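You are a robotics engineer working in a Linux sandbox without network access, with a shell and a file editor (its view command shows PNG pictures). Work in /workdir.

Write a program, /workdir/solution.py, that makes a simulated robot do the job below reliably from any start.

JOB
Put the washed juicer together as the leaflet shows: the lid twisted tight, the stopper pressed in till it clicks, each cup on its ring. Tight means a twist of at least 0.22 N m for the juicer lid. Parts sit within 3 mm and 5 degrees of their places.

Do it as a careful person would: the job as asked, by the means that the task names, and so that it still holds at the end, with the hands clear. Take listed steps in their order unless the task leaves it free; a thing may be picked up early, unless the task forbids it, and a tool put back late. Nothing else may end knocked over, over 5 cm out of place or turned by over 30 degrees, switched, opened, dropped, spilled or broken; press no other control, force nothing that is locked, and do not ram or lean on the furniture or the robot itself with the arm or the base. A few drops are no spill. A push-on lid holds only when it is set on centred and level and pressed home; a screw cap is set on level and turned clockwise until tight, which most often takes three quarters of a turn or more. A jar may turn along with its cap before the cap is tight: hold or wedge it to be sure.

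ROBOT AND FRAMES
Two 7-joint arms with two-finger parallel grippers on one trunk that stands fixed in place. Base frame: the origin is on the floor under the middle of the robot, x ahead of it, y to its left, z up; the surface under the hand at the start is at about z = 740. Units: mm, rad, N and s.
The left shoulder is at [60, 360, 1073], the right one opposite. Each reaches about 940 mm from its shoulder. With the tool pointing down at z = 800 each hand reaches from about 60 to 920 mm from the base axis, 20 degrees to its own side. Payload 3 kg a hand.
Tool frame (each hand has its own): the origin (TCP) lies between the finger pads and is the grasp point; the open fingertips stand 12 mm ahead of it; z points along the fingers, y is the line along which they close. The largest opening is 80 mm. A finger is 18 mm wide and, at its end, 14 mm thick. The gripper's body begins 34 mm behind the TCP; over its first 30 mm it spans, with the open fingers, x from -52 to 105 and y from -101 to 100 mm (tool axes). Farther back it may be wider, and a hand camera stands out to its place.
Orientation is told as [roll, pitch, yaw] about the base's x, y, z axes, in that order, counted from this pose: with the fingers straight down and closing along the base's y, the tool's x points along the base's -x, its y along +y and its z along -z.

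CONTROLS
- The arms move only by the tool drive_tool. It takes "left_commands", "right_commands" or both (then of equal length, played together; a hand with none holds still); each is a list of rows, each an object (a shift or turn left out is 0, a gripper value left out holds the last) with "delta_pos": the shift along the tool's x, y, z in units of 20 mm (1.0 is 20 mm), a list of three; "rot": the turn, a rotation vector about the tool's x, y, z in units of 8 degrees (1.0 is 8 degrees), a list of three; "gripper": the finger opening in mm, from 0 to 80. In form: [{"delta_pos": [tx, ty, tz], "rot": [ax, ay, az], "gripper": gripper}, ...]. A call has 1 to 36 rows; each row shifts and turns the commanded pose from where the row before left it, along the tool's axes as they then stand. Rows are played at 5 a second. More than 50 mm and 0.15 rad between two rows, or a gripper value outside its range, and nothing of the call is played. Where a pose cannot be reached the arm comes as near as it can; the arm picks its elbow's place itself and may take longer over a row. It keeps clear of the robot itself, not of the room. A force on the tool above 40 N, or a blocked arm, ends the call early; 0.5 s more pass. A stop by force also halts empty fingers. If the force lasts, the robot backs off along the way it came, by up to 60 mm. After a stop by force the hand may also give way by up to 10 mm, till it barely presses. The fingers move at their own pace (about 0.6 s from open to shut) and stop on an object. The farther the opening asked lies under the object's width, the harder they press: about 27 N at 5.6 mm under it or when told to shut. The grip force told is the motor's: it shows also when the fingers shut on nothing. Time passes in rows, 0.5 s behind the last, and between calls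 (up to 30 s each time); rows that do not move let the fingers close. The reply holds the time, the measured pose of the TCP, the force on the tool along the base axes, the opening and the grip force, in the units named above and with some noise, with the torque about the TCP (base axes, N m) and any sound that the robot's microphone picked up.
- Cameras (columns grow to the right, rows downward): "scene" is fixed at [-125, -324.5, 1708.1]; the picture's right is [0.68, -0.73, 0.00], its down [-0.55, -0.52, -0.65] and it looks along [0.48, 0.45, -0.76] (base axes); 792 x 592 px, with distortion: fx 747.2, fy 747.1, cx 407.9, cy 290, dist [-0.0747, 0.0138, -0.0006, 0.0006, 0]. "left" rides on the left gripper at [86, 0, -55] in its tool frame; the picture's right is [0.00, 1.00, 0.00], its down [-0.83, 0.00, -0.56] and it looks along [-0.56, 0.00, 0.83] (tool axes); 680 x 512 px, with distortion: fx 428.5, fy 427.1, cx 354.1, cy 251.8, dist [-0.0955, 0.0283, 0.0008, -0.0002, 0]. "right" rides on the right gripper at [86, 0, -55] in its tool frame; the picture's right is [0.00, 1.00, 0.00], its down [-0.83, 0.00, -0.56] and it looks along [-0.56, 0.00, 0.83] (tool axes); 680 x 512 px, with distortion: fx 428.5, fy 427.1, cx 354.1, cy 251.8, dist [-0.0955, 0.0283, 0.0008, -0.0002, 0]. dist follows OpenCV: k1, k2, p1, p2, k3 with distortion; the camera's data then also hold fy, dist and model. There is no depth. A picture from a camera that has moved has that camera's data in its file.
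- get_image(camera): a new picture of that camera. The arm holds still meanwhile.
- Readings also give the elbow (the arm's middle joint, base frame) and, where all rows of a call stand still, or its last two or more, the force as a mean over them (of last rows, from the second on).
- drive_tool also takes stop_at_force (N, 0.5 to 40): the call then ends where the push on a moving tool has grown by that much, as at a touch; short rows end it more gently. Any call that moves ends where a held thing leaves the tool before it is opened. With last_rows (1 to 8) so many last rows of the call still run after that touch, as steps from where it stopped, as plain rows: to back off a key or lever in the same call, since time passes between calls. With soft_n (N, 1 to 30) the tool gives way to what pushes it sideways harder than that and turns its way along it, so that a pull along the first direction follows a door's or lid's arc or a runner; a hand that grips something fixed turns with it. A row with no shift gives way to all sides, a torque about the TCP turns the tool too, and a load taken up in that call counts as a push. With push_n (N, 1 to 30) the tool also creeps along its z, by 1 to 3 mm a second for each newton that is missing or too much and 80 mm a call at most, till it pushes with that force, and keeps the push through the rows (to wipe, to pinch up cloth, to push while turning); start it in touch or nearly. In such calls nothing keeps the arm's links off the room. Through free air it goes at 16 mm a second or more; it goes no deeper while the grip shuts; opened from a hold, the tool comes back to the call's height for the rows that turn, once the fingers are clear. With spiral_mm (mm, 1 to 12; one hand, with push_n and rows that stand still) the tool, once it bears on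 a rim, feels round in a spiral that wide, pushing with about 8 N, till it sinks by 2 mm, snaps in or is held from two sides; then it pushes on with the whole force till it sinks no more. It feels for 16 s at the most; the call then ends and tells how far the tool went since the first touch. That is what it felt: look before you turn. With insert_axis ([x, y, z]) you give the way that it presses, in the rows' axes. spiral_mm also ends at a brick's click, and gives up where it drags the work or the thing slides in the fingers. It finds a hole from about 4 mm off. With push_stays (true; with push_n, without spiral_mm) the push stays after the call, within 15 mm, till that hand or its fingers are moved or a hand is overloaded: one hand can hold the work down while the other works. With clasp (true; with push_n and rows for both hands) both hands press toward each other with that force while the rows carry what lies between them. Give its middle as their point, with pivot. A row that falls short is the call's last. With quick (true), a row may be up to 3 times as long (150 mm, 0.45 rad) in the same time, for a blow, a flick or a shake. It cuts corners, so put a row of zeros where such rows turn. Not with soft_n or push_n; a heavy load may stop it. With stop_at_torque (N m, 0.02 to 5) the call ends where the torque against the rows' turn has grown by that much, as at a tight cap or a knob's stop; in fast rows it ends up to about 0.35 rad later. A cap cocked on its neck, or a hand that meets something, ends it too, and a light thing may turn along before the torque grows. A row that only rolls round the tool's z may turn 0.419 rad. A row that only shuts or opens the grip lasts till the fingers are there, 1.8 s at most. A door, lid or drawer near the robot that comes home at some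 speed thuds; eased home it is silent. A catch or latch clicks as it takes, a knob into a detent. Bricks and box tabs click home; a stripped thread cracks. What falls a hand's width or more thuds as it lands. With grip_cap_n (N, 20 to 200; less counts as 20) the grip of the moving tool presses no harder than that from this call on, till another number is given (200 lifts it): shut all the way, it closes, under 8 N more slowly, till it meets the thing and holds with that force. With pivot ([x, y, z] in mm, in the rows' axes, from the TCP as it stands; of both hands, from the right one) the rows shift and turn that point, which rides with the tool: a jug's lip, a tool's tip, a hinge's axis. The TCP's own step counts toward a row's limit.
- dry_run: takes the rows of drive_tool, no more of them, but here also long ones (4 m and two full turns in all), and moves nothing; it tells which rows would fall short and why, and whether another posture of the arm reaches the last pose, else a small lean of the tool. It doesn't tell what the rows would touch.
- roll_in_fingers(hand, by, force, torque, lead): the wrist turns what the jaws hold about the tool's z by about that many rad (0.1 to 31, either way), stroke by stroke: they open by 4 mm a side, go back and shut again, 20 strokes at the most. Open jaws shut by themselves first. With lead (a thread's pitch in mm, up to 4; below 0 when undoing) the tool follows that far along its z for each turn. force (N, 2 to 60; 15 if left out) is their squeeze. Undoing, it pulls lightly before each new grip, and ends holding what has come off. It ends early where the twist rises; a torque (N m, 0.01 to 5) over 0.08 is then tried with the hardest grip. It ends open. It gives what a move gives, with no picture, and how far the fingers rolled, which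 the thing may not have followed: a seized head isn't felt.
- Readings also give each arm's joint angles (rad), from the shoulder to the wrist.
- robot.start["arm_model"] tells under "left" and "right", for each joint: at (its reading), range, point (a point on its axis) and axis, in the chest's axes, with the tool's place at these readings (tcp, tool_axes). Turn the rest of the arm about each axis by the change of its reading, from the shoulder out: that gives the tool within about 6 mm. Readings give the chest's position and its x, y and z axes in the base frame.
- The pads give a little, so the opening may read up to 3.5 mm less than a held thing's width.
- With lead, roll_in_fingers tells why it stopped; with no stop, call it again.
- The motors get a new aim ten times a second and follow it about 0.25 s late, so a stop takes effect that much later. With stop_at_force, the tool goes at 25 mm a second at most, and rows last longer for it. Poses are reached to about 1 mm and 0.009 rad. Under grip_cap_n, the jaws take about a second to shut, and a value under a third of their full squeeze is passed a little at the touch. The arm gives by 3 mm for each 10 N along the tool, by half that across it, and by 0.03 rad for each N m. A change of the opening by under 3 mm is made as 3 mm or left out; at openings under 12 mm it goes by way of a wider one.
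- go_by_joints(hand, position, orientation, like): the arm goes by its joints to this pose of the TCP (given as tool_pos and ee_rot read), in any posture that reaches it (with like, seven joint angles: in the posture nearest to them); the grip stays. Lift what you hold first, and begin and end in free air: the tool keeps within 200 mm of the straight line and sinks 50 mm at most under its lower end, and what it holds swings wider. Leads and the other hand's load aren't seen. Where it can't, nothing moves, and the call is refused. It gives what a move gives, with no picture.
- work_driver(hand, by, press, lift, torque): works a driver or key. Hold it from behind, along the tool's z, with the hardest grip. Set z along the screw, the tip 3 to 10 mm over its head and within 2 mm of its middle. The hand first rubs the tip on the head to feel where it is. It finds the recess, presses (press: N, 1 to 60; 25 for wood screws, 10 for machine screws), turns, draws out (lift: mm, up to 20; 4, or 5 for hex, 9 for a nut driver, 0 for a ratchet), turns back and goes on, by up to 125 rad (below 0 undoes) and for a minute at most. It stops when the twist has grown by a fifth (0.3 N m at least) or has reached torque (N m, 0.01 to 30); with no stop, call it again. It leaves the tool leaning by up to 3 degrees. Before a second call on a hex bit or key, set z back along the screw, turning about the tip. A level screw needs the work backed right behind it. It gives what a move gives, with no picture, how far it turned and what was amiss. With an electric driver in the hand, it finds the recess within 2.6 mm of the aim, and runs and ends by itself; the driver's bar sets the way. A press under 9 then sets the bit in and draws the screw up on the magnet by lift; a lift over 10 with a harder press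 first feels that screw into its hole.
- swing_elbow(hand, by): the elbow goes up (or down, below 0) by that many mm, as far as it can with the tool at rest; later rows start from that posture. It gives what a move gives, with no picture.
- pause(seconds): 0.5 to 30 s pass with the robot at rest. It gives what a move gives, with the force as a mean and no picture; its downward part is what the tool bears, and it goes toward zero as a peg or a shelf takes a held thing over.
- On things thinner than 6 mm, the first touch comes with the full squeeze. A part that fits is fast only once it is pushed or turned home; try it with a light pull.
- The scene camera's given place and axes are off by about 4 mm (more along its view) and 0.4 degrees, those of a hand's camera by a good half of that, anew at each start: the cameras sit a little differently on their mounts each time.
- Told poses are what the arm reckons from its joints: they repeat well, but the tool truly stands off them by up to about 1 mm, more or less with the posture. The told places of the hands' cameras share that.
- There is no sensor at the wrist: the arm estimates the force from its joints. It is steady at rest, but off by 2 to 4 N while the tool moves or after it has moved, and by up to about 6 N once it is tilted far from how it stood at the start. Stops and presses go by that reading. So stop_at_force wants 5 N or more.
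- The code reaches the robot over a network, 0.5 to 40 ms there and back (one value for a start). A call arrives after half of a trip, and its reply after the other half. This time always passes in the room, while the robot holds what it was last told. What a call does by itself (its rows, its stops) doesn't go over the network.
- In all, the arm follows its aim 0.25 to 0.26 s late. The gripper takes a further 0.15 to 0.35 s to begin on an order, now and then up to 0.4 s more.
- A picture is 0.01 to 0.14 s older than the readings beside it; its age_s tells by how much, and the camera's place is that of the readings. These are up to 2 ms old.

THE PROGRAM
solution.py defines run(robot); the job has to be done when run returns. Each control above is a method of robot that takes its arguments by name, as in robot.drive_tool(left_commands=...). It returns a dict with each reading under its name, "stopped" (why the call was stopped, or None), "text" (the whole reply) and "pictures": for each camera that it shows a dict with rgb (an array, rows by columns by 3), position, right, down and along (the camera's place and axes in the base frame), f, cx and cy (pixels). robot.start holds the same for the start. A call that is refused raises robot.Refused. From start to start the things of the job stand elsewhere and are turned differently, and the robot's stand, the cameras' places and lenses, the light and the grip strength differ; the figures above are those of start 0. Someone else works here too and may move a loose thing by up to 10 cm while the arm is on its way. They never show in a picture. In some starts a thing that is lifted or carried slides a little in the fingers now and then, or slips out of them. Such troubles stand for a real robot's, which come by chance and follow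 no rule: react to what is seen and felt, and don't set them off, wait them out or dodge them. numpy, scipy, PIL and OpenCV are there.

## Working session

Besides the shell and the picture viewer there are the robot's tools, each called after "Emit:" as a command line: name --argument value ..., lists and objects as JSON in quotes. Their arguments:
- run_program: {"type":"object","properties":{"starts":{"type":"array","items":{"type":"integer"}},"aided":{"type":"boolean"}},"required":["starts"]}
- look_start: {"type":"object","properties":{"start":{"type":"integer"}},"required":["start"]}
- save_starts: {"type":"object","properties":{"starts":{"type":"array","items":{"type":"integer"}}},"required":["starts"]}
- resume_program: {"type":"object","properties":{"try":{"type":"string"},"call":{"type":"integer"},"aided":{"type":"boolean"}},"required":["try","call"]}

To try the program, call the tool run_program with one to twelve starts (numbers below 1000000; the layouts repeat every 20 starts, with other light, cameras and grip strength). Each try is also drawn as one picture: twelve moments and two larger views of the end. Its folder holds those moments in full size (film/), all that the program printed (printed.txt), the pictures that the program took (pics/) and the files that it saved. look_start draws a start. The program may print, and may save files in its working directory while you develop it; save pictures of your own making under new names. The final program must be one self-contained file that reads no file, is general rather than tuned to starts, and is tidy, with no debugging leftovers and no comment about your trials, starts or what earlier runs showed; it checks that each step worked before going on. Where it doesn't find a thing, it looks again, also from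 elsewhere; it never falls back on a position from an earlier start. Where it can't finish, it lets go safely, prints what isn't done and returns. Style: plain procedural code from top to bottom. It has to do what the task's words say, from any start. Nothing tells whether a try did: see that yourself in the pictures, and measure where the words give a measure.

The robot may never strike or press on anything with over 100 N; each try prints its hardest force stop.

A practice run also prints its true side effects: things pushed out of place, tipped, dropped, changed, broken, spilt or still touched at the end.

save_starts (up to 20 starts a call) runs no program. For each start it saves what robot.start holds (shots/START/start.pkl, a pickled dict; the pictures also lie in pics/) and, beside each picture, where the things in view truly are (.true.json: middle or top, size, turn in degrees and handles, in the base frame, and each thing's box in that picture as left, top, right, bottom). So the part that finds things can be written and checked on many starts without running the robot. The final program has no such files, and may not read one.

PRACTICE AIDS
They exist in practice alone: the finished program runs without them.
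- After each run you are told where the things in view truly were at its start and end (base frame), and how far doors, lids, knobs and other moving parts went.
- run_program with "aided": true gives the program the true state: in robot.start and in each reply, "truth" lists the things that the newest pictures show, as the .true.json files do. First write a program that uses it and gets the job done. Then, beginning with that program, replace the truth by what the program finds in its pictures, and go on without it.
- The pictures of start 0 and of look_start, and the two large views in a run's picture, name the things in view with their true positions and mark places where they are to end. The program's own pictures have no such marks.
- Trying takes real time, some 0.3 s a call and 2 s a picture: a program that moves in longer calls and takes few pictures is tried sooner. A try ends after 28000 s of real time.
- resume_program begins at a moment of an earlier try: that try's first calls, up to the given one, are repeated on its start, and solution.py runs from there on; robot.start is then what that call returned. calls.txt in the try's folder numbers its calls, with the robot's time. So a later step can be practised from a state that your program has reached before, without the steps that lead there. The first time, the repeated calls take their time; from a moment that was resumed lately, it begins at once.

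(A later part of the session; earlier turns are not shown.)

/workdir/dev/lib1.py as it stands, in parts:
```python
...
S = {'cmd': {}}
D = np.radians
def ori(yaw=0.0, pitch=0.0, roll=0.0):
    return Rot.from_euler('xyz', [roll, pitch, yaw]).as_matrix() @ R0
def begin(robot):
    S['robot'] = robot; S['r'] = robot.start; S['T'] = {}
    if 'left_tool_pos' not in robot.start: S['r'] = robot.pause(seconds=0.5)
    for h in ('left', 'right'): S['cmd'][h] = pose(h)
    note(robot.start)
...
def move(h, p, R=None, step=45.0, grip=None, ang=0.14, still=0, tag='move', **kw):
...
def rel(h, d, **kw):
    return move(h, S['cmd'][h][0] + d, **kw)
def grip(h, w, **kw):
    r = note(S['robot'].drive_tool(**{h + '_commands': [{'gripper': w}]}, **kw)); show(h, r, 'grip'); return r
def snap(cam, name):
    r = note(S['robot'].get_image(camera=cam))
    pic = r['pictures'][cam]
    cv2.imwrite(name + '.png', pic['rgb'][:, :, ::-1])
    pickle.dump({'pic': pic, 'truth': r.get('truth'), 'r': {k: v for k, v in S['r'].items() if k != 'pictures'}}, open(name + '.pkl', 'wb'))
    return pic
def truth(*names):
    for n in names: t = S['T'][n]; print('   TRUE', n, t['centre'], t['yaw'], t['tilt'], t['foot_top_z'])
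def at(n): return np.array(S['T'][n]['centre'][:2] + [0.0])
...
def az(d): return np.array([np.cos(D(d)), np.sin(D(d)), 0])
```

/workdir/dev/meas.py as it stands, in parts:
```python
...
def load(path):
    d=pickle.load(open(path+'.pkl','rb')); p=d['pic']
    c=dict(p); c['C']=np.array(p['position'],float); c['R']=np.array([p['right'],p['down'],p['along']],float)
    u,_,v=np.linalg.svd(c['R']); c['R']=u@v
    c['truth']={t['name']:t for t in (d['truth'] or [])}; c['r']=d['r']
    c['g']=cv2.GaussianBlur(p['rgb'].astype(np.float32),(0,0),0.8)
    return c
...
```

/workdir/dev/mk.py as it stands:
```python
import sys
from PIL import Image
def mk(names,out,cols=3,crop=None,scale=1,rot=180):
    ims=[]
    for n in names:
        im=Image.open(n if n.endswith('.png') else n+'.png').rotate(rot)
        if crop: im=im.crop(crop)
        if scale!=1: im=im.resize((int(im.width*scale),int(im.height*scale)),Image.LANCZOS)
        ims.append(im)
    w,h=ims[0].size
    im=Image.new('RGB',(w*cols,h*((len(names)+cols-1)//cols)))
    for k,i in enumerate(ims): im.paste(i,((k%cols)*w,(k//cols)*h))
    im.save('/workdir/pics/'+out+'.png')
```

View /workdir/pics/m.png

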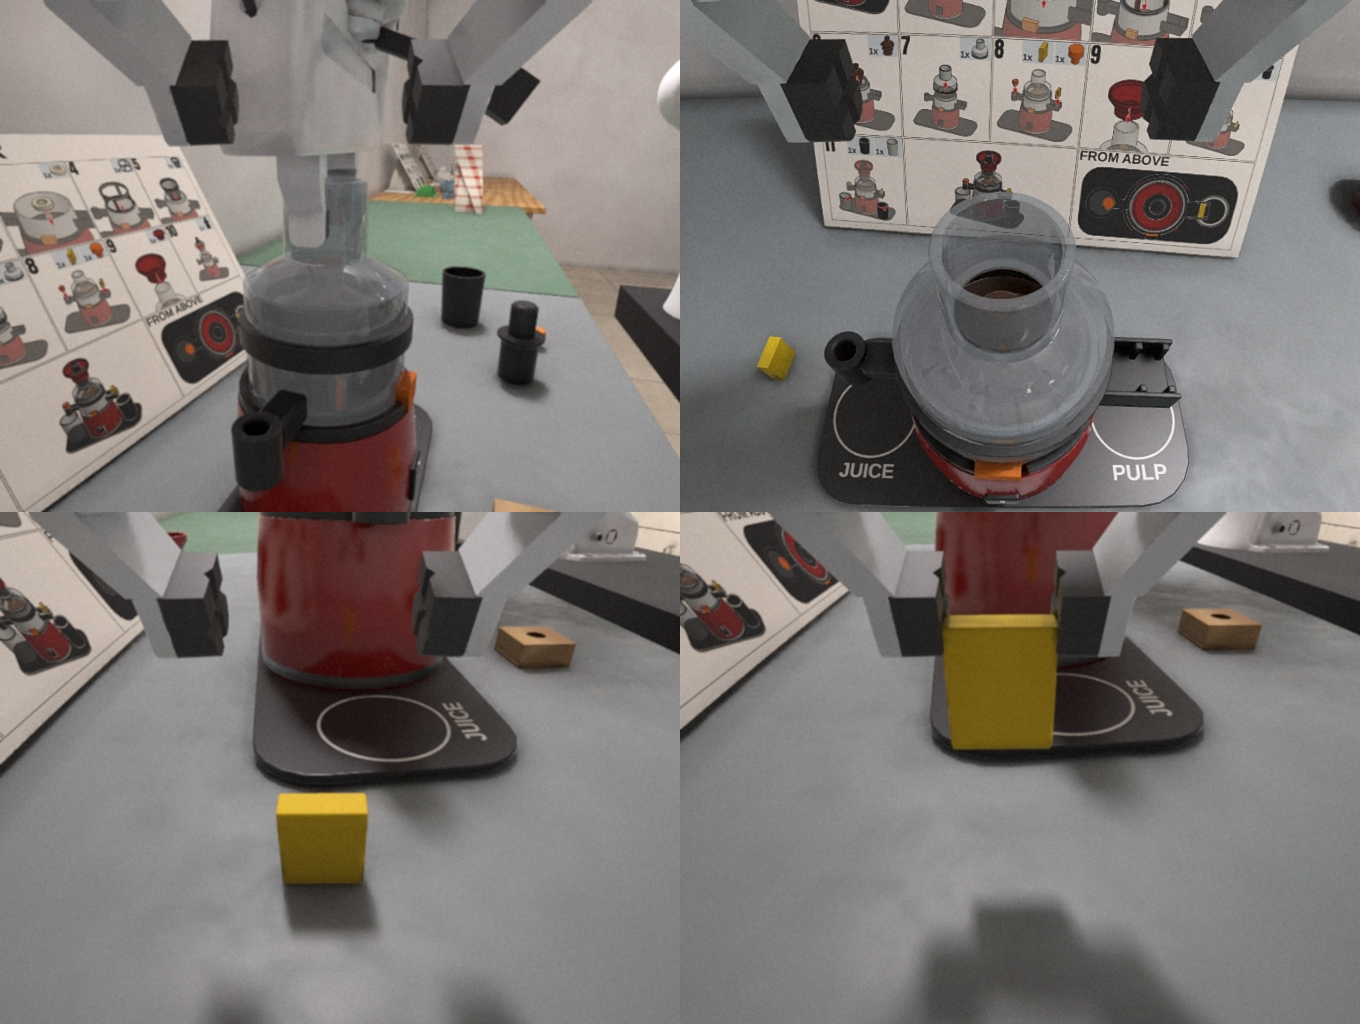

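```bash
cd /workdir; cat > dev/e8.py <<'EOF'
def run(robot):
    begin(robot)
    M = np.array([520.0, 149.5, 0]); by = -93.0
    move('right', [450, -250, 1050], ori())
    move('left', [540, 340, 1020], ori(D(-96), D(-15)), grip=45)
    snap('left', 'x'); G = at('pulp gate'); gy = S['T']['pulp gate']['yaw']
    move('left', G + Z * 800, ori(D(gy), D(-15)))
    move('left', G + Z * 775, step=10); grip('left', 0); rel('left', Z * 260)
    move('left', [400, 200, 1050]); move('left', [560, -80, 1030]); move('left', [560, -80, 790]); rel('left', -Z * 18, step=4, stop_at_force=6); grip('left', 45); rel('left', Z * 60); snap('left', 'gate_c'); truth('pulp gate')
    move('left', [540, -80, 1050]); move('left', [400, 200, 1050]); move('left', [450, 400, 1050], ori())
    G = at('pulp gate'); gy = S['T']['pulp gate']['yaw'] + 180
    move('right', G + Z * 1000, ori(D(gy), D(-15)), grip=45)
    move('right', G + Z * 800); move('right', G + Z * 775, step=10); grip('right', 0); rel('right', Z * 140, step=30)
    T = M + 82.5 * az(by)
    move('right', T + Z * 915, ori(D(by + 180), D(-15))); snap('right', 'gate_d'); truth('pulp gate')
    rel('right', T - at('pulp gate')); snap('right', 'gate_e'); truth('pulp gate')
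    rel('right', -Z * 45, step=5, stop_at_force=6); snap('right', 'gate_f'); truth('pulp gate', 'juicer bowl')
    grip('right', 40); rel('right', Z * 35 + 10 * az(by)); snap('right', 'gate_g'); truth('pulp gate', 'juicer bowl')
    rel('right', [-30, -80, 100])
    G = at('spout stopper')
    move('right', G + Z * 980, ori(D(100)), grip=40); move('right', G + Z * 950, ori(D(200))); move('right', G + Z * 820); snap('right', 'stop_a'); truth('spout stopper'); G = at('spout stopper')
    move('right', G + Z * 790); move('right', G + Z * 764, step=10); grip('right', 0); rel('right', Z * 160)
    move('right', [330, 0, 950], ori(D(100)));  move('right', [330, 240, 950], ori(D(90))); move('right', [330, 240, 780]); rel('right', -Z * 19, step=4, stop_at_force=6); grip('right', 45); rel('right', Z * 60); snap('right', 'stop_b'); truth('spout stopper')
    move('right', [330, 240, 1000]); move('right', [400, -250, 1050], ori())
    G = at('spout stopper')
    move('left', G + Z * 1000, ori(D(-90), D(-15)), grip=40); move('left', G + Z * 790); move('left', G + Z * 765, step=10); grip('left', 0); rel('left', Z * 150); snap('left', 'stop_c'); truth('spout stopper')
    T = M - 90 * az(by)
    move('left', [400, 300, 920], ori(D(by), D(-15))); move('left', T + Z * 905); snap('left', 'stop_d'); truth('spout stopper')
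    rel('left', T - at('spout stopper')); snap('left', 'stop_e'); truth('spout stopper')
    rel('left', -Z * 30, step=4, stop_at_force=6); snap('left', 'stop_f'); truth('spout stopper', 'juicer bowl')
    for i in range(10):
        r = rel('left', -Z * 1.5, still=2, tag='press'); snap('left', 'stop_g%d' % i); truth('spout stopper', 'juicer bowl')
        if r['left_ft_force'][2] > 30 or 'click' in r['text']: break
EOF
cat dev/lib1.py dev/e8.py > solution.py
```

```text
(no output)
```

Emit:
resume_program --try "runs/008_start0" --call 198 --aided true

```text
start 0: the program ran to its end; ended at 297 s after 82 calls; force stops 0; side effects: ju plug is still touched; picture: runs/012_start0/film.png
truly, at the start (base frame, mm): juicer motor middle [520.0, 150.0, 803.0], turned -90.0 degrees; juicer bowl middle [694.0, 478.0, 765.0], turned -77.0 degrees; shaft seal middle [557.0, 485.0, 746.0], turned 69.0 degrees; sweeper cage middle [352.0, 377.0, 767.0], turned 120.0 degrees; juice strainer middle [473.0, 375.0, 772.0], turned 1.0 degrees; juicer auger middle [301.0, 121.0, 777.0], turned 107.0 degrees; feed hopper middle [742.0, -275.0, 762.0], turned 156.0 degrees; food pusher middle [378.0, -80.0, 784.0], turned -86.0 degrees; pulp gate middle [559.0, 338.0, 756.0], turned -96.0 degrees; juice cup middle [608.0, 638.0, 778.0], turned -71.0 degrees; pulp cup middle [446.0, -225.0, 778.0], turned 95.0 degrees; juicer lid middle [516.0, -89.0, 787.0], turned 98.0 degrees; spout stopper middle [348.0, -168.0, 752.0], turned -92.0 degrees; juicer leaflet middle [787.0, 120.0, 873.0], turned -95.0 degrees; stopper block middle [385.0, 150.0, 749.0], turned -90.0 degrees
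truly, at the end (base frame, mm): juicer motor middle [520.0, 150.0, 803.0], turned -90.0 degrees; juicer bowl middle [517.0, 157.0, 870.0], turned -93.0 degrees; sweeper cage middle [520.0, 155.0, 877.0], turned 117.0 degrees; juice strainer middle [521.0, 157.0, 881.0], turned -1.0 degrees; juicer auger middle [520.0, 159.0, 895.0], turned 89.0 degrees; feed hopper middle [742.0, -275.0, 762.0], turned 156.0 degrees; food pusher middle [378.0, -80.0, 784.0], turned -86.0 degrees; juice cup middle [608.0, 638.0, 778.0], turned -71.0 degrees; pulp cup middle [446.0, -225.0, 778.0], turned 95.0 degrees; juicer lid middle [521.0, 169.0, 931.0], turned -84.0 degrees; spout stopper middle [526.0, 241.0, 855.0], turned 157.0 degrees; stopper block middle [385.0, 150.0, 749.0], turned -90.0 degrees; juicer leaflet middle [787.0, 120.0, 873.0], turned -95.0 degrees
rr [0.2 0.1 1.2] [0 0 0] F [-3.4, 1.1, 7.7] T [0.06, -0.16, -0.23] w 20.8 27.1 t 286.8 
   TRUE spout stopper [524.0, 239.0, 866.0] 156.0 0 [854.0, 878.0]
   TRUE juicer bowl [517.0, 153.0, 860.0] -92.0 0 [835.0, 886.0]
press l [524.  238.5 878. ] err [0.  0.3 2.2] [-2  0  0] F [-4.1, 1.5, 9.5] T [0.04, -0.27, -0.09] w 20.8 27.2 t 287.9 
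   TRUE spout stopper [524.0, 239.0, 865.0] 156.0 0 [853.0, 877.0]
   TRUE juicer bowl [517.0, 153.0, 861.0] -92.0 1 [834.0, 888.0]
press l [524.  239.3 876.6] err [0.  1.1 2.3] [-2 -2  1] F [-3.5, 0.8, 10.3] T [0.01, -0.26, -0.02] w 20.8 27.1 t 289.1 
   TRUE spout stopper [524.0, 240.0, 864.0] 156.0 0 [852.0, 876.0]
   TRUE juicer bowl [517.0, 154.0, 862.0] -92.0 3 [832.0, 892.0]
press l [524.3 239.6 876.2] err [0.3 1.4 3.4] [-2 -2  3] F [-3.9, 3.2, 11.2] T [-0.11, -0.22, 0.08] w 20.8 27.7 t 290.3 
   TRUE spout stopper [524.0, 240.0, 863.0] 156.0 0 [851.0, 875.0]
   TRUE juicer bowl [517.0, 154.0, 863.0] -92.0 4 [831.0, 895.0]
press l [524.1 240.1 875. ] err [0.1 1.9 3.7] [-2 -2  1] F [-4.1, 2.9, 11.6] T [-0.09, -0.16, 0.06] w 20.8 27.3 t 291.5 
   TRUE spout stopper [524.0, 240.0, 862.0] 156.0 1 [850.0, 875.0]
   TRUE juicer bowl [517.0, 155.0, 864.0] -92.0 5 [830.0, 897.0]
press l [525.  239.9 873.4] err [1.  1.7 3.6] [-2 -2  3] F [-3.6, 4.0, 11.2] T [-0.09, -0.2, 0.04] w 20.8 27.2 t 292.6 
   TRUE spout stopper [525.0, 240.0, 861.0] 156.0 3 [848.0, 873.0]
   TRUE juicer bowl [517.0, 155.0, 865.0] -93.0 7 [828.0, 902.0]
press l [524.9 240.3 872.1] err [0.9 2.1 3.8] [-2 -4  3] F [-2.7, 4.5, 10.9] T [-0.16, -0.17, 0.01] w 20.8 27.5 t 293.8 
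   TRUE spout stopper [525.0, 240.0, 860.0] 156.0 4 [847.0, 872.0]
   TRUE juicer bowl [517.0, 156.0, 867.0] -93.0 9 [827.0, 906.0]
press l [525.1 240.7 870.4] err [1.1 2.5 3.6] [-2 -4  3] F [-2.2, 4.5, 10.6] T [-0.07, -0.26, -0.1] w 20.8 27.3 t 295.0 
   TRUE spout stopper [525.0, 241.0, 858.0] 156.0 6 [844.0, 871.0]
   TRUE juicer bowl [517.0, 156.0, 868.0] -93.0 11 [825.0, 911.0]
press l [524.7 240.9 868.9] err [0.7 2.7 3.6] [-2 -4  3] F [-2.0, 3.7, 11.0] T [-0.18, -0.19, -0.01] w 20.8 27.2 t 296.2 
   TRUE spout stopper [525.0, 241.0, 857.0] 157.0 8 [843.0, 870.0]
   TRUE juicer bowl [517.0, 156.0, 869.0] -93.0 13 [823.0, 915.0]
press l [525.3 241.1 867.8] err [1.3 2.9 4. ] [-2 -4  3] F [-3.5, 5.1, 12.6] T [-0.09, -0.19, -0.11] w 20.8 27.2 t 297.4 
   TRUE spout stopper [526.0, 241.0, 855.0] 157.0 9 [841.0, 870.0]
   TRUE juicer bowl [517.0, 157.0, 870.0] -93.0 14 [822.0, 918.0]
```

```bash
cd /workdir; cut -c1-230 runs/012_start0/printed.txt | sed -n 1,95p | grep -v "^move.*err \[[ -]*[0-1]\.[0-9]* *[ -]*[0-1]\.[0-9]* *[ -]*[0-1]\.[0-9]*\] .* t [0-9.]* $"; cd dev; python3 -c "
from mk import mk
mk(['../runs/012_start0/'+n for n in ['gate_e','gate_f','gate_g','stop_e','stop_f','stop_g9']],'m',cols=3)"; grep -n -E " 28[0-9]\.[0-9] s" ../runs/012_start0/calls.txt
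```

```text
move l [559.5 338.  801. ] err [0.5 0.  1. ] [-2 -2  6] F [-1.1, 0.2, 2.2] T [0.09, -0.26, -0.11] w 45.4 0.1 t 206.5 
grip l [558.6 337.9 775.4]  F [-1.8, 0.4, 2.0] T [0.01, -0.05, -0.13] w 25.0 27.2 t 209.3 
move l [560.4 -79.6 775. ] err [0.4 0.4 3. ] [-1  0  1] F [-1.0, 1.1, 2.5] T [-0.09, -0.28, -0.06] w 25.0 27.0 t 218.3 stopped in row 5 (left hand): the force on the tool changed by as much as was asked; the commanded pose now lie
grip l [560.4 -79.6 775. ]  F [-0.8, 1.2, 2.2] T [-0.09, -0.28, -0.06] w 44.8 0.0 t 219.4 
   TRUE pulp gate [560.0, -80.0, 756.0] -96.0 0 [740.0, 772.0]
move l [ 539.3  -80.2 1050. ] err [-0.7 -0.2  0. ] [ 0 -2  2] F [0.1, 0.9, 1.1] T [0.04, -0.02, -0.21] w 44.8 0.0 t 222.1 
move r [561.1 -81.2 774. ] err [ 1.1 -1.2 -1. ] [ 0 -1  2] F [0.4, 1.5, -0.7] T [-0.24, -0.06, 0.06] w 45.4 0.1 t 232.8 
grip r [561.1 -81.2 773.8]  F [0.1, 1.4, -0.7] T [-0.25, -0.09, 0.05] w 25.0 27.4 t 234.5 
move r [516.3  66.7 912.9] err [ 0.6 -0.4 -2.1] [-2 -4 -1] F [-0.1, -1.1, 0.1] T [-0.05, 0.03, -0.07] w 25.0 26.8 t 237.3 
   TRUE pulp gate [517.0, 68.0, 896.0] -94.0 1 [880.0, 912.0]
   TRUE pulp gate [516.0, 66.0, 896.0] -94.0 1 [880.0, 913.0]
move r [514.5  65.9 881.2] err [ 0.1 -0.3 11.2] [ 1 -3  3] F [-0.2, 1.3, 2.0] T [-0.29, 0.07, -0.09] w 25.0 27.1 t 240.4 stopped in row 9 (right hand): the force on the tool changed by as much as was asked; the commanded pose now 
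   TRUE pulp gate [515.0, 67.0, 864.0] -94.0 1 [848.0, 880.0]
   TRUE juicer bowl [516.0, 152.0, 860.0] -93.0 0 [835.0, 885.0]
grip r [515.   65.  881.4]  F [0.0, -0.7, 0.0] T [-0.18, 0.01, -0.1] w 40.0 0.0 t 241.6 
   TRUE pulp gate [515.0, 67.0, 864.0] -93.0 0 [848.0, 880.0]
   TRUE juicer bowl [516.0, 152.0, 860.0] -93.0 0 [835.0, 885.0]
   TRUE spout stopper [348.0, -168.0, 752.0] -92.0 0 [740.0, 764.0]
move r [ 347.3 -169.2  791. ] err [-0.7 -1.2  1. ] [-1  3 -2] F [0.5, 0.1, -0.9] T [-0.02, -0.01, -0.02] w 40.0 0.1 t 250.0 
grip r [ 347.4 -169.3  764.6]  F [1.5, 0.5, -0.5] T [-0.01, 0.07, 0.07] w 20.2 26.7 t 252.3 
move r [331.  237.3 950.5] err [ 1.  -2.7  0.5] [-2  0  2] F [0.7, 0.7, -2.0] T [-0.05, 0.03, 0.02] w 20.2 27.4 t 260.0 
move r [330.5 237.7 779.6] err [ 0.5 -2.3 -0.4] [-2  0  2] F [0.5, 0.1, -1.4] T [-0.26, -0.03, -0.06] w 19.8 27.0 t 262.1 
move r [330.1 237.9 763.2] err [ 0.1 -2.1  2.2] [-2  0  2] F [0.5, 0.9, -1.4] T [-0.21, -0.16, 0.18] w 19.8 27.5 t 263.9 stopped in row 5 (right hand): the force on the tool changed by as much as was asked; the commanded pose now 
grip r [330.1 237.9 763.1]  F [0.4, 0.8, -1.5] T [-0.21, -0.16, 0.19] w 45.1 0.0 t 265.0 
   TRUE spout stopper [331.0, 235.0, 752.0] 159.0 0 [740.0, 764.0]
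move r [330.5 239.  948.5] err [  0.5  -1.  -51.5] [0 0 0] F [0.4, -0.2, -1.6] T [-0.14, -0.02, -0.06] w 45.1 0.1 t 267.1 right hand out of reach, approached as far as the arm can: row 3 (row 3: the arm would meet the other arm; s
move r [ 399.  -251.6  998.9] err [ -1.   -1.6 -51.1] [ 7  5 -3] F [0.3, 0.1, -0.7] T [0.04, 0.15, -0.08] w 45.1 0.0 t 270.2 
move l [ 330.6  234.2 1000. ] err [-0.4 -0.8  0. ] [-2 -5  1] F [-0.3, 2.3, 1.4] T [-0.23, 0.1, -0.02] w 40.0 0.1 t 273.1 
grip l [330.8 234.5 765.3]  F [-0.8, 2.1, 1.5] T [-0.09, 0.11, -0.18] w 20.2 26.7 t 277.0 
   TRUE spout stopper [331.0, 236.0, 902.0] 159.0 0 [890.0, 914.0]
move l [524.3 239.1 906. ] err [-0.4 -0.3  1. ] [ 2 -2  6] F [-2.5, 1.2, 1.3] T [-0.08, -0.2, -0.09] w 20.8 26.8 t 282.4 
   TRUE spout stopper [525.0, 240.0, 893.0] 156.0 0 [881.0, 905.0]
   TRUE spout stopper [524.0, 239.0, 893.0] 156.0 0 [881.0, 905.0]
move l [524.  238.2 878.8] err [-0.4 -0.6  3.8] [ 2 -3  4] F [-2.3, 0.1, 4.8] T [-0.07, -0.18, -0.1] w 20.8 26.7 t 285.6 stopped in row 8 (left hand): the force on the tool changed by as much as was asked; the commanded pose now l
   TRUE spout stopper [524.0, 239.0, 866.0] 156.0 0 [854.0, 878.0]
   TRUE juicer bowl [517.0, 153.0, 860.0] -92.0 0 [835.0, 885.0]
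press l [524.2 238.3 878.5] err [0.2 0.1 1.2] [0 0 0] F [-3.4, 1.1, 7.7] T [0.06, -0.16, -0.23] w 20.8 27.1 t 286.8 
   TRUE spout stopper [524.0, 239.0, 866.0] 156.0 0 [854.0, 878.0]
   TRUE juicer bowl [517.0, 153.0, 860.0] -92.0 0 [835.0, 886.0]
press l [524.  238.5 878. ] err [0.  0.3 2.2] [-2  0  0] F [-4.1, 1.5, 9.5] T [0.04, -0.27, -0.09] w 20.8 27.2 t 287.9 
   TRUE spout stopper [524.0, 239.0, 865.0] 156.0 0 [853.0, 877.0]
   TRUE juicer bowl [517.0, 153.0, 861.0] -92.0 1 [834.0, 888.0]
press l [524.  239.3 876.6] err [0.  1.1 2.3] [-2 -2  1] F [-3.5, 0.8, 10.3] T [0.01, -0.26, -0.02] w 20.8 27.1 t 289.1 
   TRUE spout stopper [524.0, 240.0, 864.0] 156.0 0 [852.0, 876.0]
   TRUE juicer bowl [517.0, 154.0, 862.0] -92.0 3 [832.0, 892.0]
press l [524.3 239.6 876.2] err [0.3 1.4 3.4] [-2 -2  3] F [-3.9, 3.2, 11.2] T [-0.11, -0.22, 0.08] w 20.8 27.7 t 290.3 
   TRUE spout stopper [524.0, 240.0, 863.0] 156.0 0 [851.0, 875.0]
   TRUE juicer bowl [517.0, 154.0, 863.0] -92.0 4 [831.0, 895.0]
press l [524.1 240.1 875. ] err [0.1 1.9 3.7] [-2 -2  1] F [-4.1, 2.9, 11.6] T [-0.09, -0.16, 0.06] w 20.8 27.3 t 291.5 
   TRUE spout stopper [524.0, 240.0, 862.0] 156.0 1 [850.0, 875.0]
   TRUE juicer bowl [517.0, 155.0, 864.0] -92.0 5 [830.0, 897.0]
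press l [525.  239.9 873.4] err [1.  1.7 3.6] [-2 -2  3] F [-3.6, 4.0, 11.2] T [-0.09, -0.2, 0.04] w 20.8 27.2 t 292.6 
   TRUE spout stopper [525.0, 240.0, 861.0] 156.0 3 [848.0, 873.0]
   TRUE juicer bowl [517.0, 155.0, 865.0] -93.0 7 [828.0, 902.0]
press l [524.9 240.3 872.1] err [0.9 2.1 3.8] [-2 -4  3] F [-2.7, 4.5, 10.9] T [-0.16, -0.17, 0.01] w 20.8 27.5 t 293.8 
   TRUE spout stopper [525.0, 240.0, 860.0] 156.0 4 [847.0, 872.0]
   TRUE juicer bowl [517.0, 156.0, 867.0] -93.0 9 [827.0, 906.0]
press l [525.1 240.7 870.4] err [1.1 2.5 3.6] [-2 -4  3] F [-2.2, 4.5, 10.6] T [-0.07, -0.26, -0.1] w 20.8 27.3 t 295.0 
   TRUE spout stopper [525.0, 241.0, 858.0] 156.0 6 [844.0, 871.0]
   TRUE juicer bowl [517.0, 156.0, 868.0] -93.0 11 [825.0, 911.0]
press l [524.7 240.9 868.9] err [0.7 2.7 3.6] [-2 -4  3] F [-2.0, 3.7, 11.0] T [-0.18, -0.19, -0.01] w 20.8 27.2 t 296.2 
   TRUE spout stopper [525.0, 241.0, 857.0] 157.0 8 [843.0, 870.0]
   TRUE juicer bowl [517.0, 156.0, 869.0] -93.0 13 [823.0, 915.0]
press l [525.3 241.1 867.8] err [1.3 2.9 4. ] [-2 -4  3] F [-3.5, 5.1, 12.6] T [-0.09, -0.19, -0.11] w 20.8 27.2 t 297.4 
   TRUE spout stopper [526.0, 241.0, 855.0] 157.0 9 [841.0, 870.0]
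   TRUE juicer bowl [517.0, 157.0, 870.0] -93.0 14 [822.0, 918.0]
254:254 280.3 s drive_tool
255:255 282.4 s drive_tool
256:256 282.4 s get_image
257:257 283.2 s drive_tool
258:258 283.2 s get_image
259:259 285.6 s drive_tool
260:260 285.6 s get_image
261:261 286.8 s drive_tool
262:262 286.8 s get_image
263:263 287.9 s drive_tool
264:264 287.9 s get_image
265:265 289.1 s drive_tool
266:266 289.1 s get_image
```

View /workdir/pics/m.png

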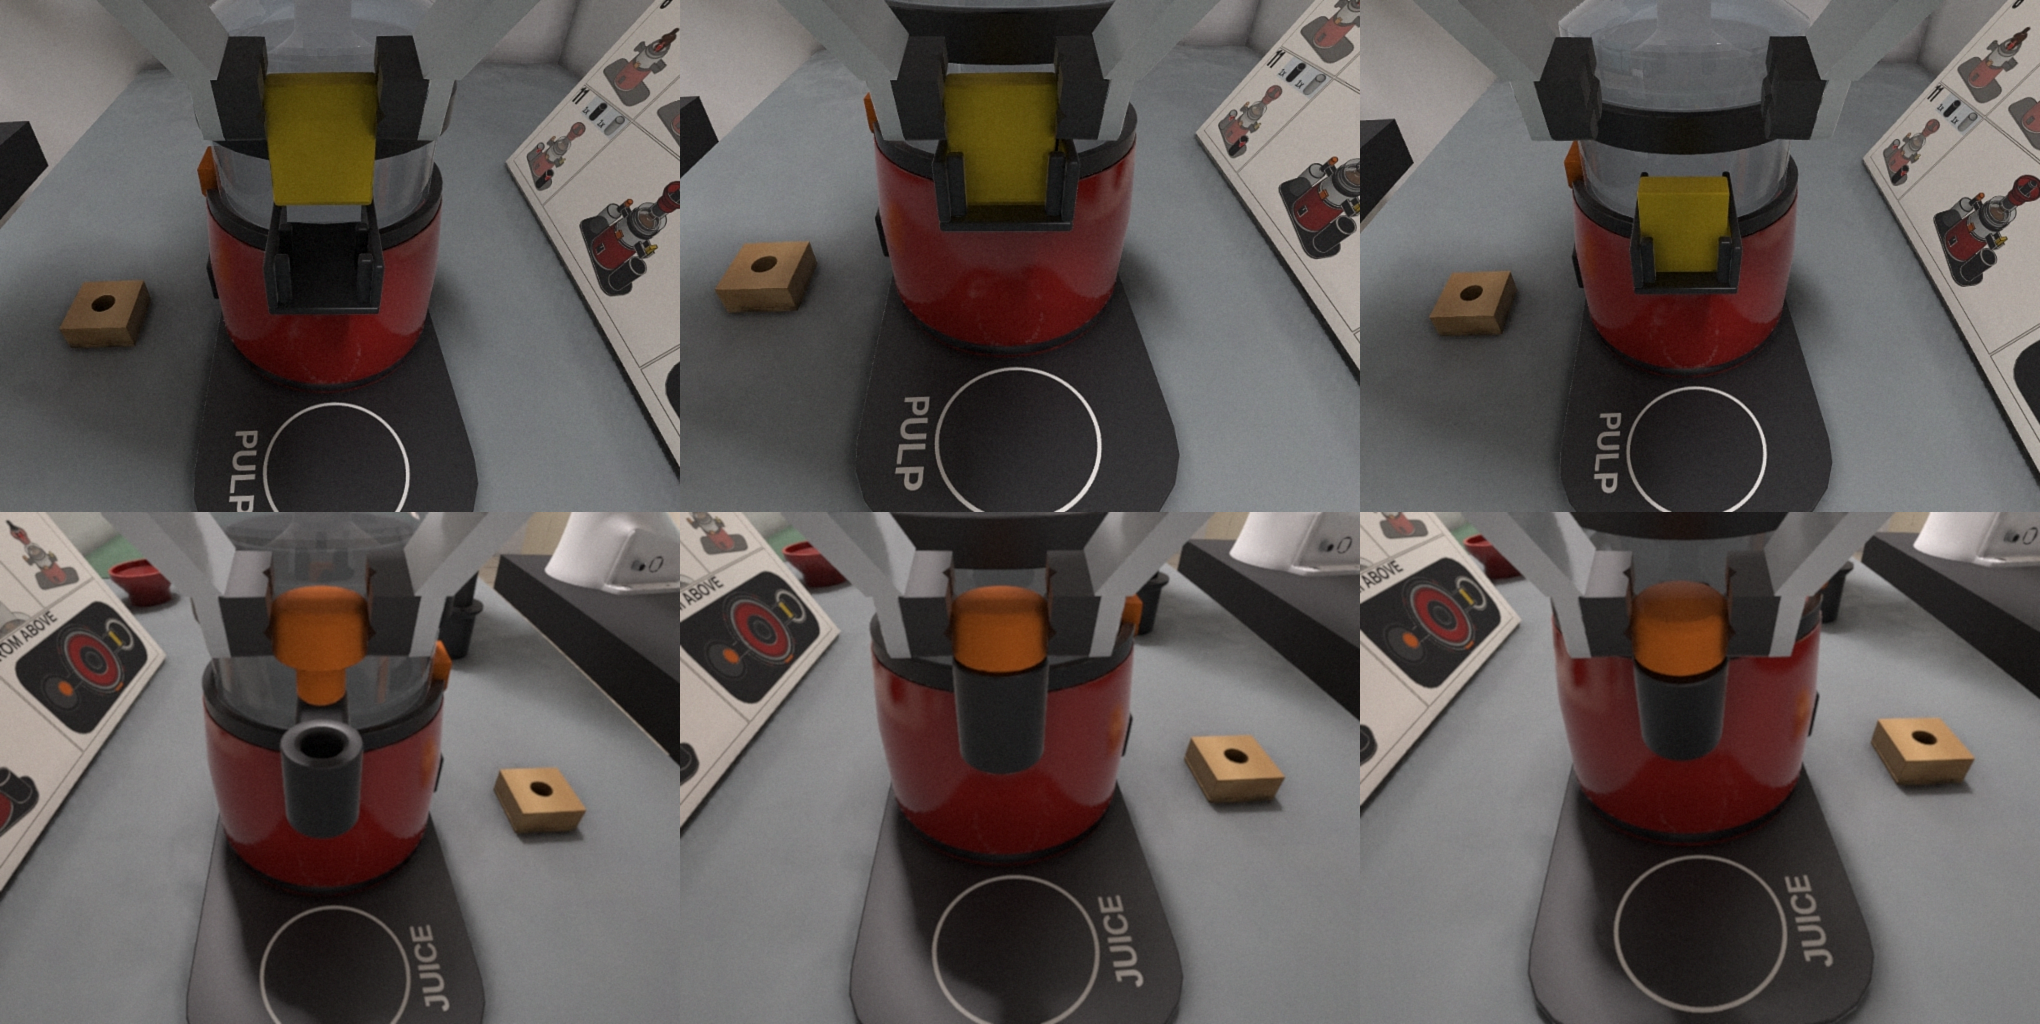

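```bash
cd /workdir; python3 -c "
import pickle,glob,numpy as np
np.set_printoptions(suppress=True,precision=3,linewidth=200)
s=pickle.load(open('shots/0/start.pkl','rb'))
print(s.keys())
import json
for h in ('left','right'):
    m=s['arm_model'][h]
    print(h, json.dumps(m))
for k in range(0,20,3):
    s=pickle.load(open('shots/%d/start.pkl'%k,'rb')); print(k,s['chest position'],s['chest axes'],s['arm_model']['left']['joints'][0] if 'joints' in s['arm_model']['left'] else '')
"

```

```text
dict_keys(['stopped', 'text', 'time', 'left_tool_pos', 'left_ee_rot', 'left_ft_force', 'left_wrist_torque', 'left_grip_width', 'left_finger_force', 'left_joint angles', 'left_elbow', 'right_tool_pos', 'right_ee_rot', 'right_ft_force', 'right_wrist_torque', 'right_grip_width', 'right_finger_force', 'right_joint angles', 'right_elbow', 'chest position', 'chest axes', 'pictures', 'arm_model'])
left {"at": [-0.15568, -0.20159, 0.02862, 2.33071, 0.00593, 1.01281, -0.13125], "range": [[-2.86234, 2.86234], [-1.72788, 1.72788], [-2.86234, 2.86234], [0.10472, 3.03687], [-2.86234, 2.86234], [-0.57596, 3.12414], [-3.64774, 2.07694]], "point": [[60.0, 360.0, 0.0], [60.0, 360.0, 0.0], [-2.5, 350.2, 309.6], [77.7, 360.4, 326.1], [444.0, 408.1, 192.6], [444.0, 408.1, 192.6], [531.1, 419.7, 85.5]], "axis": [[0.0, 0.0, -1.0], [-0.155, 0.9879, 0.0], [0.1978, 0.031, -0.9798], [-0.1272, 0.9919, 0.0057], [-0.8408, -0.1109, 0.5299], [-0.1303, 0.9915, 0.0007], [0.0006, -0.0007, 1.0]], "slides": [false, false, false, false, false, false, false], "tcp": [531.1, 419.8, -14.5], "tool_axes": [[-1.0, 0.0005, 0.0006], [0.0005, 1.0, 0.0007], [-0.0006, 0.0007, -1.0]]}
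right {"at": [0.2508, 0.31084, 0.08674, 1.66661, -0.03019, 1.16431, 0.34366], "range": [[-2.86234, 2.86234], [-1.72788, 1.72788], [-2.86234, 2.86234], [0.10472, 3.03687], [-2.86234, 2.86234], [-0.57596, 3.12414], [-3.64774, 2.07694]], "point": [[60.0, -360.0, 0.0], [60.0, -360.0, 0.0], [153.6, -336.0, 300.9], [227.7, -309.7, 275.7], [591.2, -181.7, 200.1], [591.2, -181.7, 200.1], [674.1, -152.0, 93.2]], "axis": [[0.0, 0.0, 1.0], [-0.2482, 0.9687, 0.0], [0.2963, 0.0759, 0.9521], [-0.3271, 0.9446, 0.0265], [0.8649, 0.3106, -0.3943], [-0.3385, 0.941, -0.0012], [0.0015, -0.0008, -1.0]], "slides": [false, false, false, false, false, false, false], "tcp": [674.3, -152.0, -6.8], "tool_axes": [[-1.0, -0.0016, -0.0015], [-0.0016, 1.0, -0.0008], [0.0015, -0.0008, -1.0]]}
0 [-0.0, 0.0, 1072.9] [[1.0, 0.0004, 0.0], [-0.0004, 1.0, 0.0], [0.0, 0.0, 1.0]] 
3 [0.2, -0.0, 1073.0] [[1.0, 0.0004, 0.0], [-0.0004, 1.0, 0.0], [0.0, 0.0, 1.0]] 
6 [-0.0, -0.0, 1073.0] [[1.0, 0.0, 0.0], [0.0, 1.0, 0.0], [0.0, 0.0, 1.0]] 
9 [0.0, -0.1, 1073.0] [[1.0, 0.0004, 0.0], [-0.0004, 1.0, 0.0], [0.0, 0.0, 1.0]] 
12 [0.1, -0.1, 1073.1] [[1.0, 0.0, 0.0], [0.0, 1.0, 0.0], [0.0, 0.0, 1.0]] 
15 [-0.1, -0.0, 1073.0] [[1.0, 0.0004, 0.0], [-0.0004, 1.0, 0.0], [0.0, 0.0, 1.0]] 
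18 [0.1, 0.1, 1073.0] [[1.0, 0.0, 0.0], [0.0, 1.0, 0.0], [0.0, 0.0, 1.0]] 
```

```bash
cd /workdir; cat > dev/ik.py <<'EOF'
import numpy as np
Z=np.array([0,0,1.0])
def unit(v): return v/np.maximum(np.linalg.norm(v,axis=-1,keepdims=True),1e-9)
def dot(a,b): return (a*b).sum(-1)
def arm(hand,P,R):
    side=1 if hand=='left' else -1
    S=np.array([60,360*side,1073.0]); z=R[...,2]; F=P-207*z
    f=unit((F-S)*[1,1,0])-0.5*Z
    L1,L2=np.hypot(316,82.5),np.hypot(384,82.5)
    for _ in range(8):
        u=unit(f-dot(f,z)[...,None]*z); W=F-88*u; d=W-S
        L=np.linalg.norm(d,axis=-1); e=unit(d*[1,1,0]); dip=np.arccos(d[...,2]/L)
        up=dip-np.arccos(np.clip((L1*L1+L*L-L2*L2)/(2*L1*L),-1,1))
        fo=dip+np.arccos(np.clip((L2*L2+L*L-L1*L1)/(2*L2*L),-1,1))+np.arctan2(82.5,384)
        f=np.sin(fo)[...,None]*e+np.cos(fo)[...,None]*Z
    j2=up-np.arctan2(82.5,316); y4=np.cross(Z,e); y6=unit(np.cross(f,z))
    j=np.stack([-side*np.arctan2(e[...,1],e[...,0]),j2,0*j2,fo-j2,-side*np.arctan2(dot(np.cross(y4,y6),f),dot(y4,y6)),np.arccos(np.clip(dot(f,z),-1,1)),-side*np.arctan2(dot(np.cross(u,-R[...,0]),z),dot(u,-R[...,0]))],-1)
    E=S+L1*(np.sin(up)[...,None]*e+np.cos(up)[...,None]*Z)
    return j,L,W,E
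EOF
cd dev; python3 -c "
import pickle,glob,numpy as np
from ik import *
from scipy.spatial.transform import Rotation as Rot
np.set_printoptions(suppress=True,precision=2,linewidth=200)
R0=np.diag([-1.,1,-1])
for f in sorted(glob.glob('../runs/012*/*_[a-d].pkl')+glob.glob('../runs/011_start32/[cs]*.pkl')+glob.glob('../runs/004*/*_[01].pkl')):
    r=pickle.load(open(f,'rb'))['r']
    for h in ('left','right'):
        if ('/sl' in f or '/cl' in f) and h=='right' or ('/sr' in f or '/cr' in f) and h=='left': continue
        R=Rot.from_euler('xyz',r[h+'_ee_rot']).as_matrix()@R0
        j,L,W,E=arm(h,np.array(r[h+'_tool_pos']),R)
        print(f[-12:],h[0],np.array(r[h+'_joint angles']),j,round(L))
" | awk '!s[$3 $4 $5 $6]++' | head -70
```

```text
Traceback (most recent call last):
  File "<string>", line 11, in <module>
    R=Rot.from_euler('xyz',r[h+'_ee_rot']).as_matrix()@R0
                           ~^^^^^^^^^^^^^
KeyError: 'left_ee_rot'
```

```bash
cd /workdir/dev; python3 -c "
import pickle,glob,numpy as np
from ik import *
from scipy.spatial.transform import Rotation as Rot
np.set_printoptions(suppress=True,precision=2,linewidth=200)
R0=np.diag([-1.,1,-1])
for f in sorted(glob.glob('../runs/012*/*_[a-d].pkl')+glob.glob('../runs/011_start32/[cs]*.pkl')+glob.glob('../runs/00[567]*/*_[ac].pkl')):
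    r=pickle.load(open(f,'rb'))['r']
    for h in ('left','right'):
        if h+'_ee_rot' not in r: continue
        if ('/sl' in f or '/cl' in f) and h=='right' or ('/sr' in f or '/cr' in f) and h=='left': continue
        R=Rot.from_euler('xyz',r[h+'_ee_rot']).as_matrix()@R0
        j,L,W,E=arm(h,np.array(r[h+'_tool_pos']),R)
        print(f[-12:],h[0],np.array(r[h+'_joint angles']),j,round(L))
" | awk '!s[$3 $4 $5 $6]++' | head -70
```

```text
0/bowl_a.pkl l [-0.4   0.52  0.24  1.82 -0.17  0.83 -1.43] [-0.18  0.5   0.    1.83 -0.01  0.82 -1.53] 561
0/bowl_a.pkl r [ 0.3  -0.21  0.04  2.37  0.02  0.99  0.33] [ 0.35 -0.21 -0.    2.36  0.01  0.99  0.34] 422
0/bowl_c.pkl l [-0.35  0.86  0.19  1.56 -0.22  0.74 -1.41] [-0.19  0.85  0.    1.57 -0.    0.73 -1.53] 615
t0/aug_a.pkl l [-0.42 -0.43  1.42  2.85  0.91  0.55 -0.18] [ 0.78 -0.12 -0.    2.92 -0.    0.35  0.44] 252
t0/aug_a.pkl r [ 0.76  0.11  0.04  2.33  1.6   0.29 -1.92] [ 0.8   0.11  0.    2.31  1.57  0.29 -1.97] 437
t0/aug_c.pkl l [-0.27 -0.03  0.7   2.32  0.03  0.84  0.07] [ 0.43 -0.02 -0.    2.32  0.    0.84  0.08] 435
0/cage_a.pkl l [-0.65 -0.2   0.56  3.03  0.37  0.3  -0.45] [-0.2  -0.18 -0.    3.04 -0.    0.28 -0.2 ] 211
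0/cage_c.pkl l [-0.92 -0.08  1.26  2.4   0.1   0.78  0.27] [ 0.35 -0.02 -0.    2.4  -0.    0.77  0.35] 414
0/seal_a.pkl l [-0.39  0.41  0.13  2.33 -0.12  0.41 -0.17] [-0.24  0.41  0.    2.33  0.01  0.4  -0.26] 432
0/seal_c.pkl l [-0.02  0.15  0.44  2.38 -0.11  0.63  0.5 ] [ 0.43  0.14  0.    2.38 -0.    0.62  0.42] 419
t0/str_a.pkl l [-1.01  0.11  0.84  2.67 -0.21  0.41  0.02] [-0.13  0.07  0.    2.68 -0.01  0.4  -0.12] 328
t0/str_c.pkl l [-1.08 -0.23  1.42  2.37  0.31  0.83  0.13] [ 0.36 -0.04 -0.    2.38 -0.    0.8   0.36] 418
t0/lid_a.pkl l [ 0.11 -0.35 -0.13  2.72  0.98  0.78 -1.96] [-0.02 -0.35 -0.    2.71  1.02  0.81 -1.99] 317
t0/lid_a.pkl r [ 0.49  0.28  0.04  2.3  -0.03  0.56  0.03] [ 0.54  0.28  0.    2.3  -0.01  0.56  0.02] 442
t0/lid_c.pkl r [ 0.72  0.47  0.15  1.54 -0.07  1.13  0.36] [ 0.84  0.46  0.    1.54 -0.    1.13  0.32] 618
rt32/cl0.pkl l [0.26 0.65 0.14 1.33 0.13 1.23 1.29] [0.36 0.64 0.   1.32 0.22 1.24 1.24] 655
rt32/cl1.pkl l [ 0.08  0.67  0.38  1.32 -0.47  1.26 -1.19] [ 0.35  0.64  0.    1.33 -0.23  1.21 -1.31] 653
rt32/cr0.pkl r [0.39 0.65 0.28 1.35 0.05 1.2  1.39] [0.6  0.63 0.   1.34 0.22 1.21 1.3 ] 652
rt32/cr1.pkl r [ 0.28  0.74  0.49  1.24 -0.52  1.37 -0.93] [ 0.6   0.68  0.    1.25 -0.2   1.31 -1.08] 665
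rt32/sl0.pkl l [0.04 0.09 0.   1.92 0.   1.13 0.04] [ 0.04  0.09  0.    1.92 -0.    1.13  0.04] 538
rt32/sl1.pkl l [0.03 0.34 0.   1.53 0.01 1.66 0.03] [0.03 0.34 0.   1.52 0.01 1.66 0.03] 622
rt32/sl2.pkl l [ 0.04 -0.17  0.01  2.19  0.02  1.62  0.04] [ 0.04 -0.17 -0.    2.19  0.02  1.62  0.04] 472
rt32/sl3.pkl l [ 0.23 -0.01  0.23  2.01  0.21  1.59  0.41] [ 0.46 -0.01 -0.    2.01  0.21  1.59  0.41] 518
rt32/sl4.pkl l [0.21 0.51 0.18 1.28 0.06 1.71 0.38] [0.35 0.5  0.   1.28 0.13 1.72 0.34] 661
rt32/sl5.pkl l [ 0.24  0.24  0.17  1.72 -0.04  1.19  0.42] [ 0.39  0.24  0.    1.72 -0.    1.18  0.39] 583
rt32/sr0.pkl r [ 0.28  0.24  0.13  1.72 -0.03  1.19  0.41] [ 0.39  0.23  0.    1.72 -0.    1.19  0.39] 583
rt32/sr1.pkl r [0.25 0.51 0.14 1.29 0.07 1.71 0.38] [0.35 0.5  0.   1.28 0.13 1.71 0.34] 661
rt32/sr2.pkl r [ 0.27 -0.01  0.19  2.    0.21  1.59  0.41] [ 0.46 -0.01 -0.    2.01  0.21  1.59  0.41] 519
rt32/sr3.pkl r [ 0.07 -0.17 -0.02  2.18  0.02  1.62  0.04] [ 0.04 -0.17 -0.    2.18  0.02  1.62  0.04] 473
rt32/sr4.pkl r [ 0.06  0.34 -0.03  1.52  0.02  1.66  0.02] [0.03 0.34 0.   1.52 0.01 1.66 0.03] 622
rt32/sr5.pkl r [ 0.06  0.09 -0.03  1.92  0.01  1.13  0.03] [0.03 0.09 0.   1.92 0.   1.13 0.03] 539
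0/gate_c.pkl l [ 0.39  0.65  0.33  1.87  0.06  0.51 -1.09] [ 0.7   0.63  0.    1.85  0.42  0.55 -1.32] 555
0/gate_c.pkl r [ 1.04 -0.54 -0.72  2.53 -0.4   1.07  0.6 ] [ 0.27 -0.41 -0.    2.55 -0.    1.    0.27] 367
0/gate_d.pkl l [-0.43 -0.48  0.32  2.59  0.17  1.02 -0.24] [-0.1  -0.46 -0.    2.6   0.    1.   -0.1 ] 354
0/gate_d.pkl r [ 2.8  -0.78 -2.01  2.02 -0.8   0.7  -0.31] [ 0.73  0.36  0.    2.07  0.35  0.55 -1.07] 504
0/stop_a.pkl r [ 1.97 -1.08 -1.72  2.75 -1.5   1.07 -1.97] [ 0.59  0.04  0.    2.88 -0.    0.23 -2.9 ] 262
0/stop_b.pkl r [ 1.75  0.81 -0.68  1.75  0.67  0.82 -0.82] [ 1.15  0.66  0.    1.79  0.    0.69 -0.43] 569
0/stop_c.pkl l [-0.08 -0.58  0.57  3.03  0.9   0.71 -1.87] [ 0.38 -0.52 -0.    3.07  0.48  0.54 -1.6 ] 201
0/stop_c.pkl r [ 2.51  0.8  -2.2   2.72  0.71  1.1  -0.24] [ 0.31 -0.49 -0.    2.76  0.    0.88  0.31] 301
0/stop_d.pkl l [-0.31  0.08  0.52  2.48  0.4   0.58 -1.75] [ 0.21  0.07  0.    2.47  0.46  0.6  -1.79] 390
```

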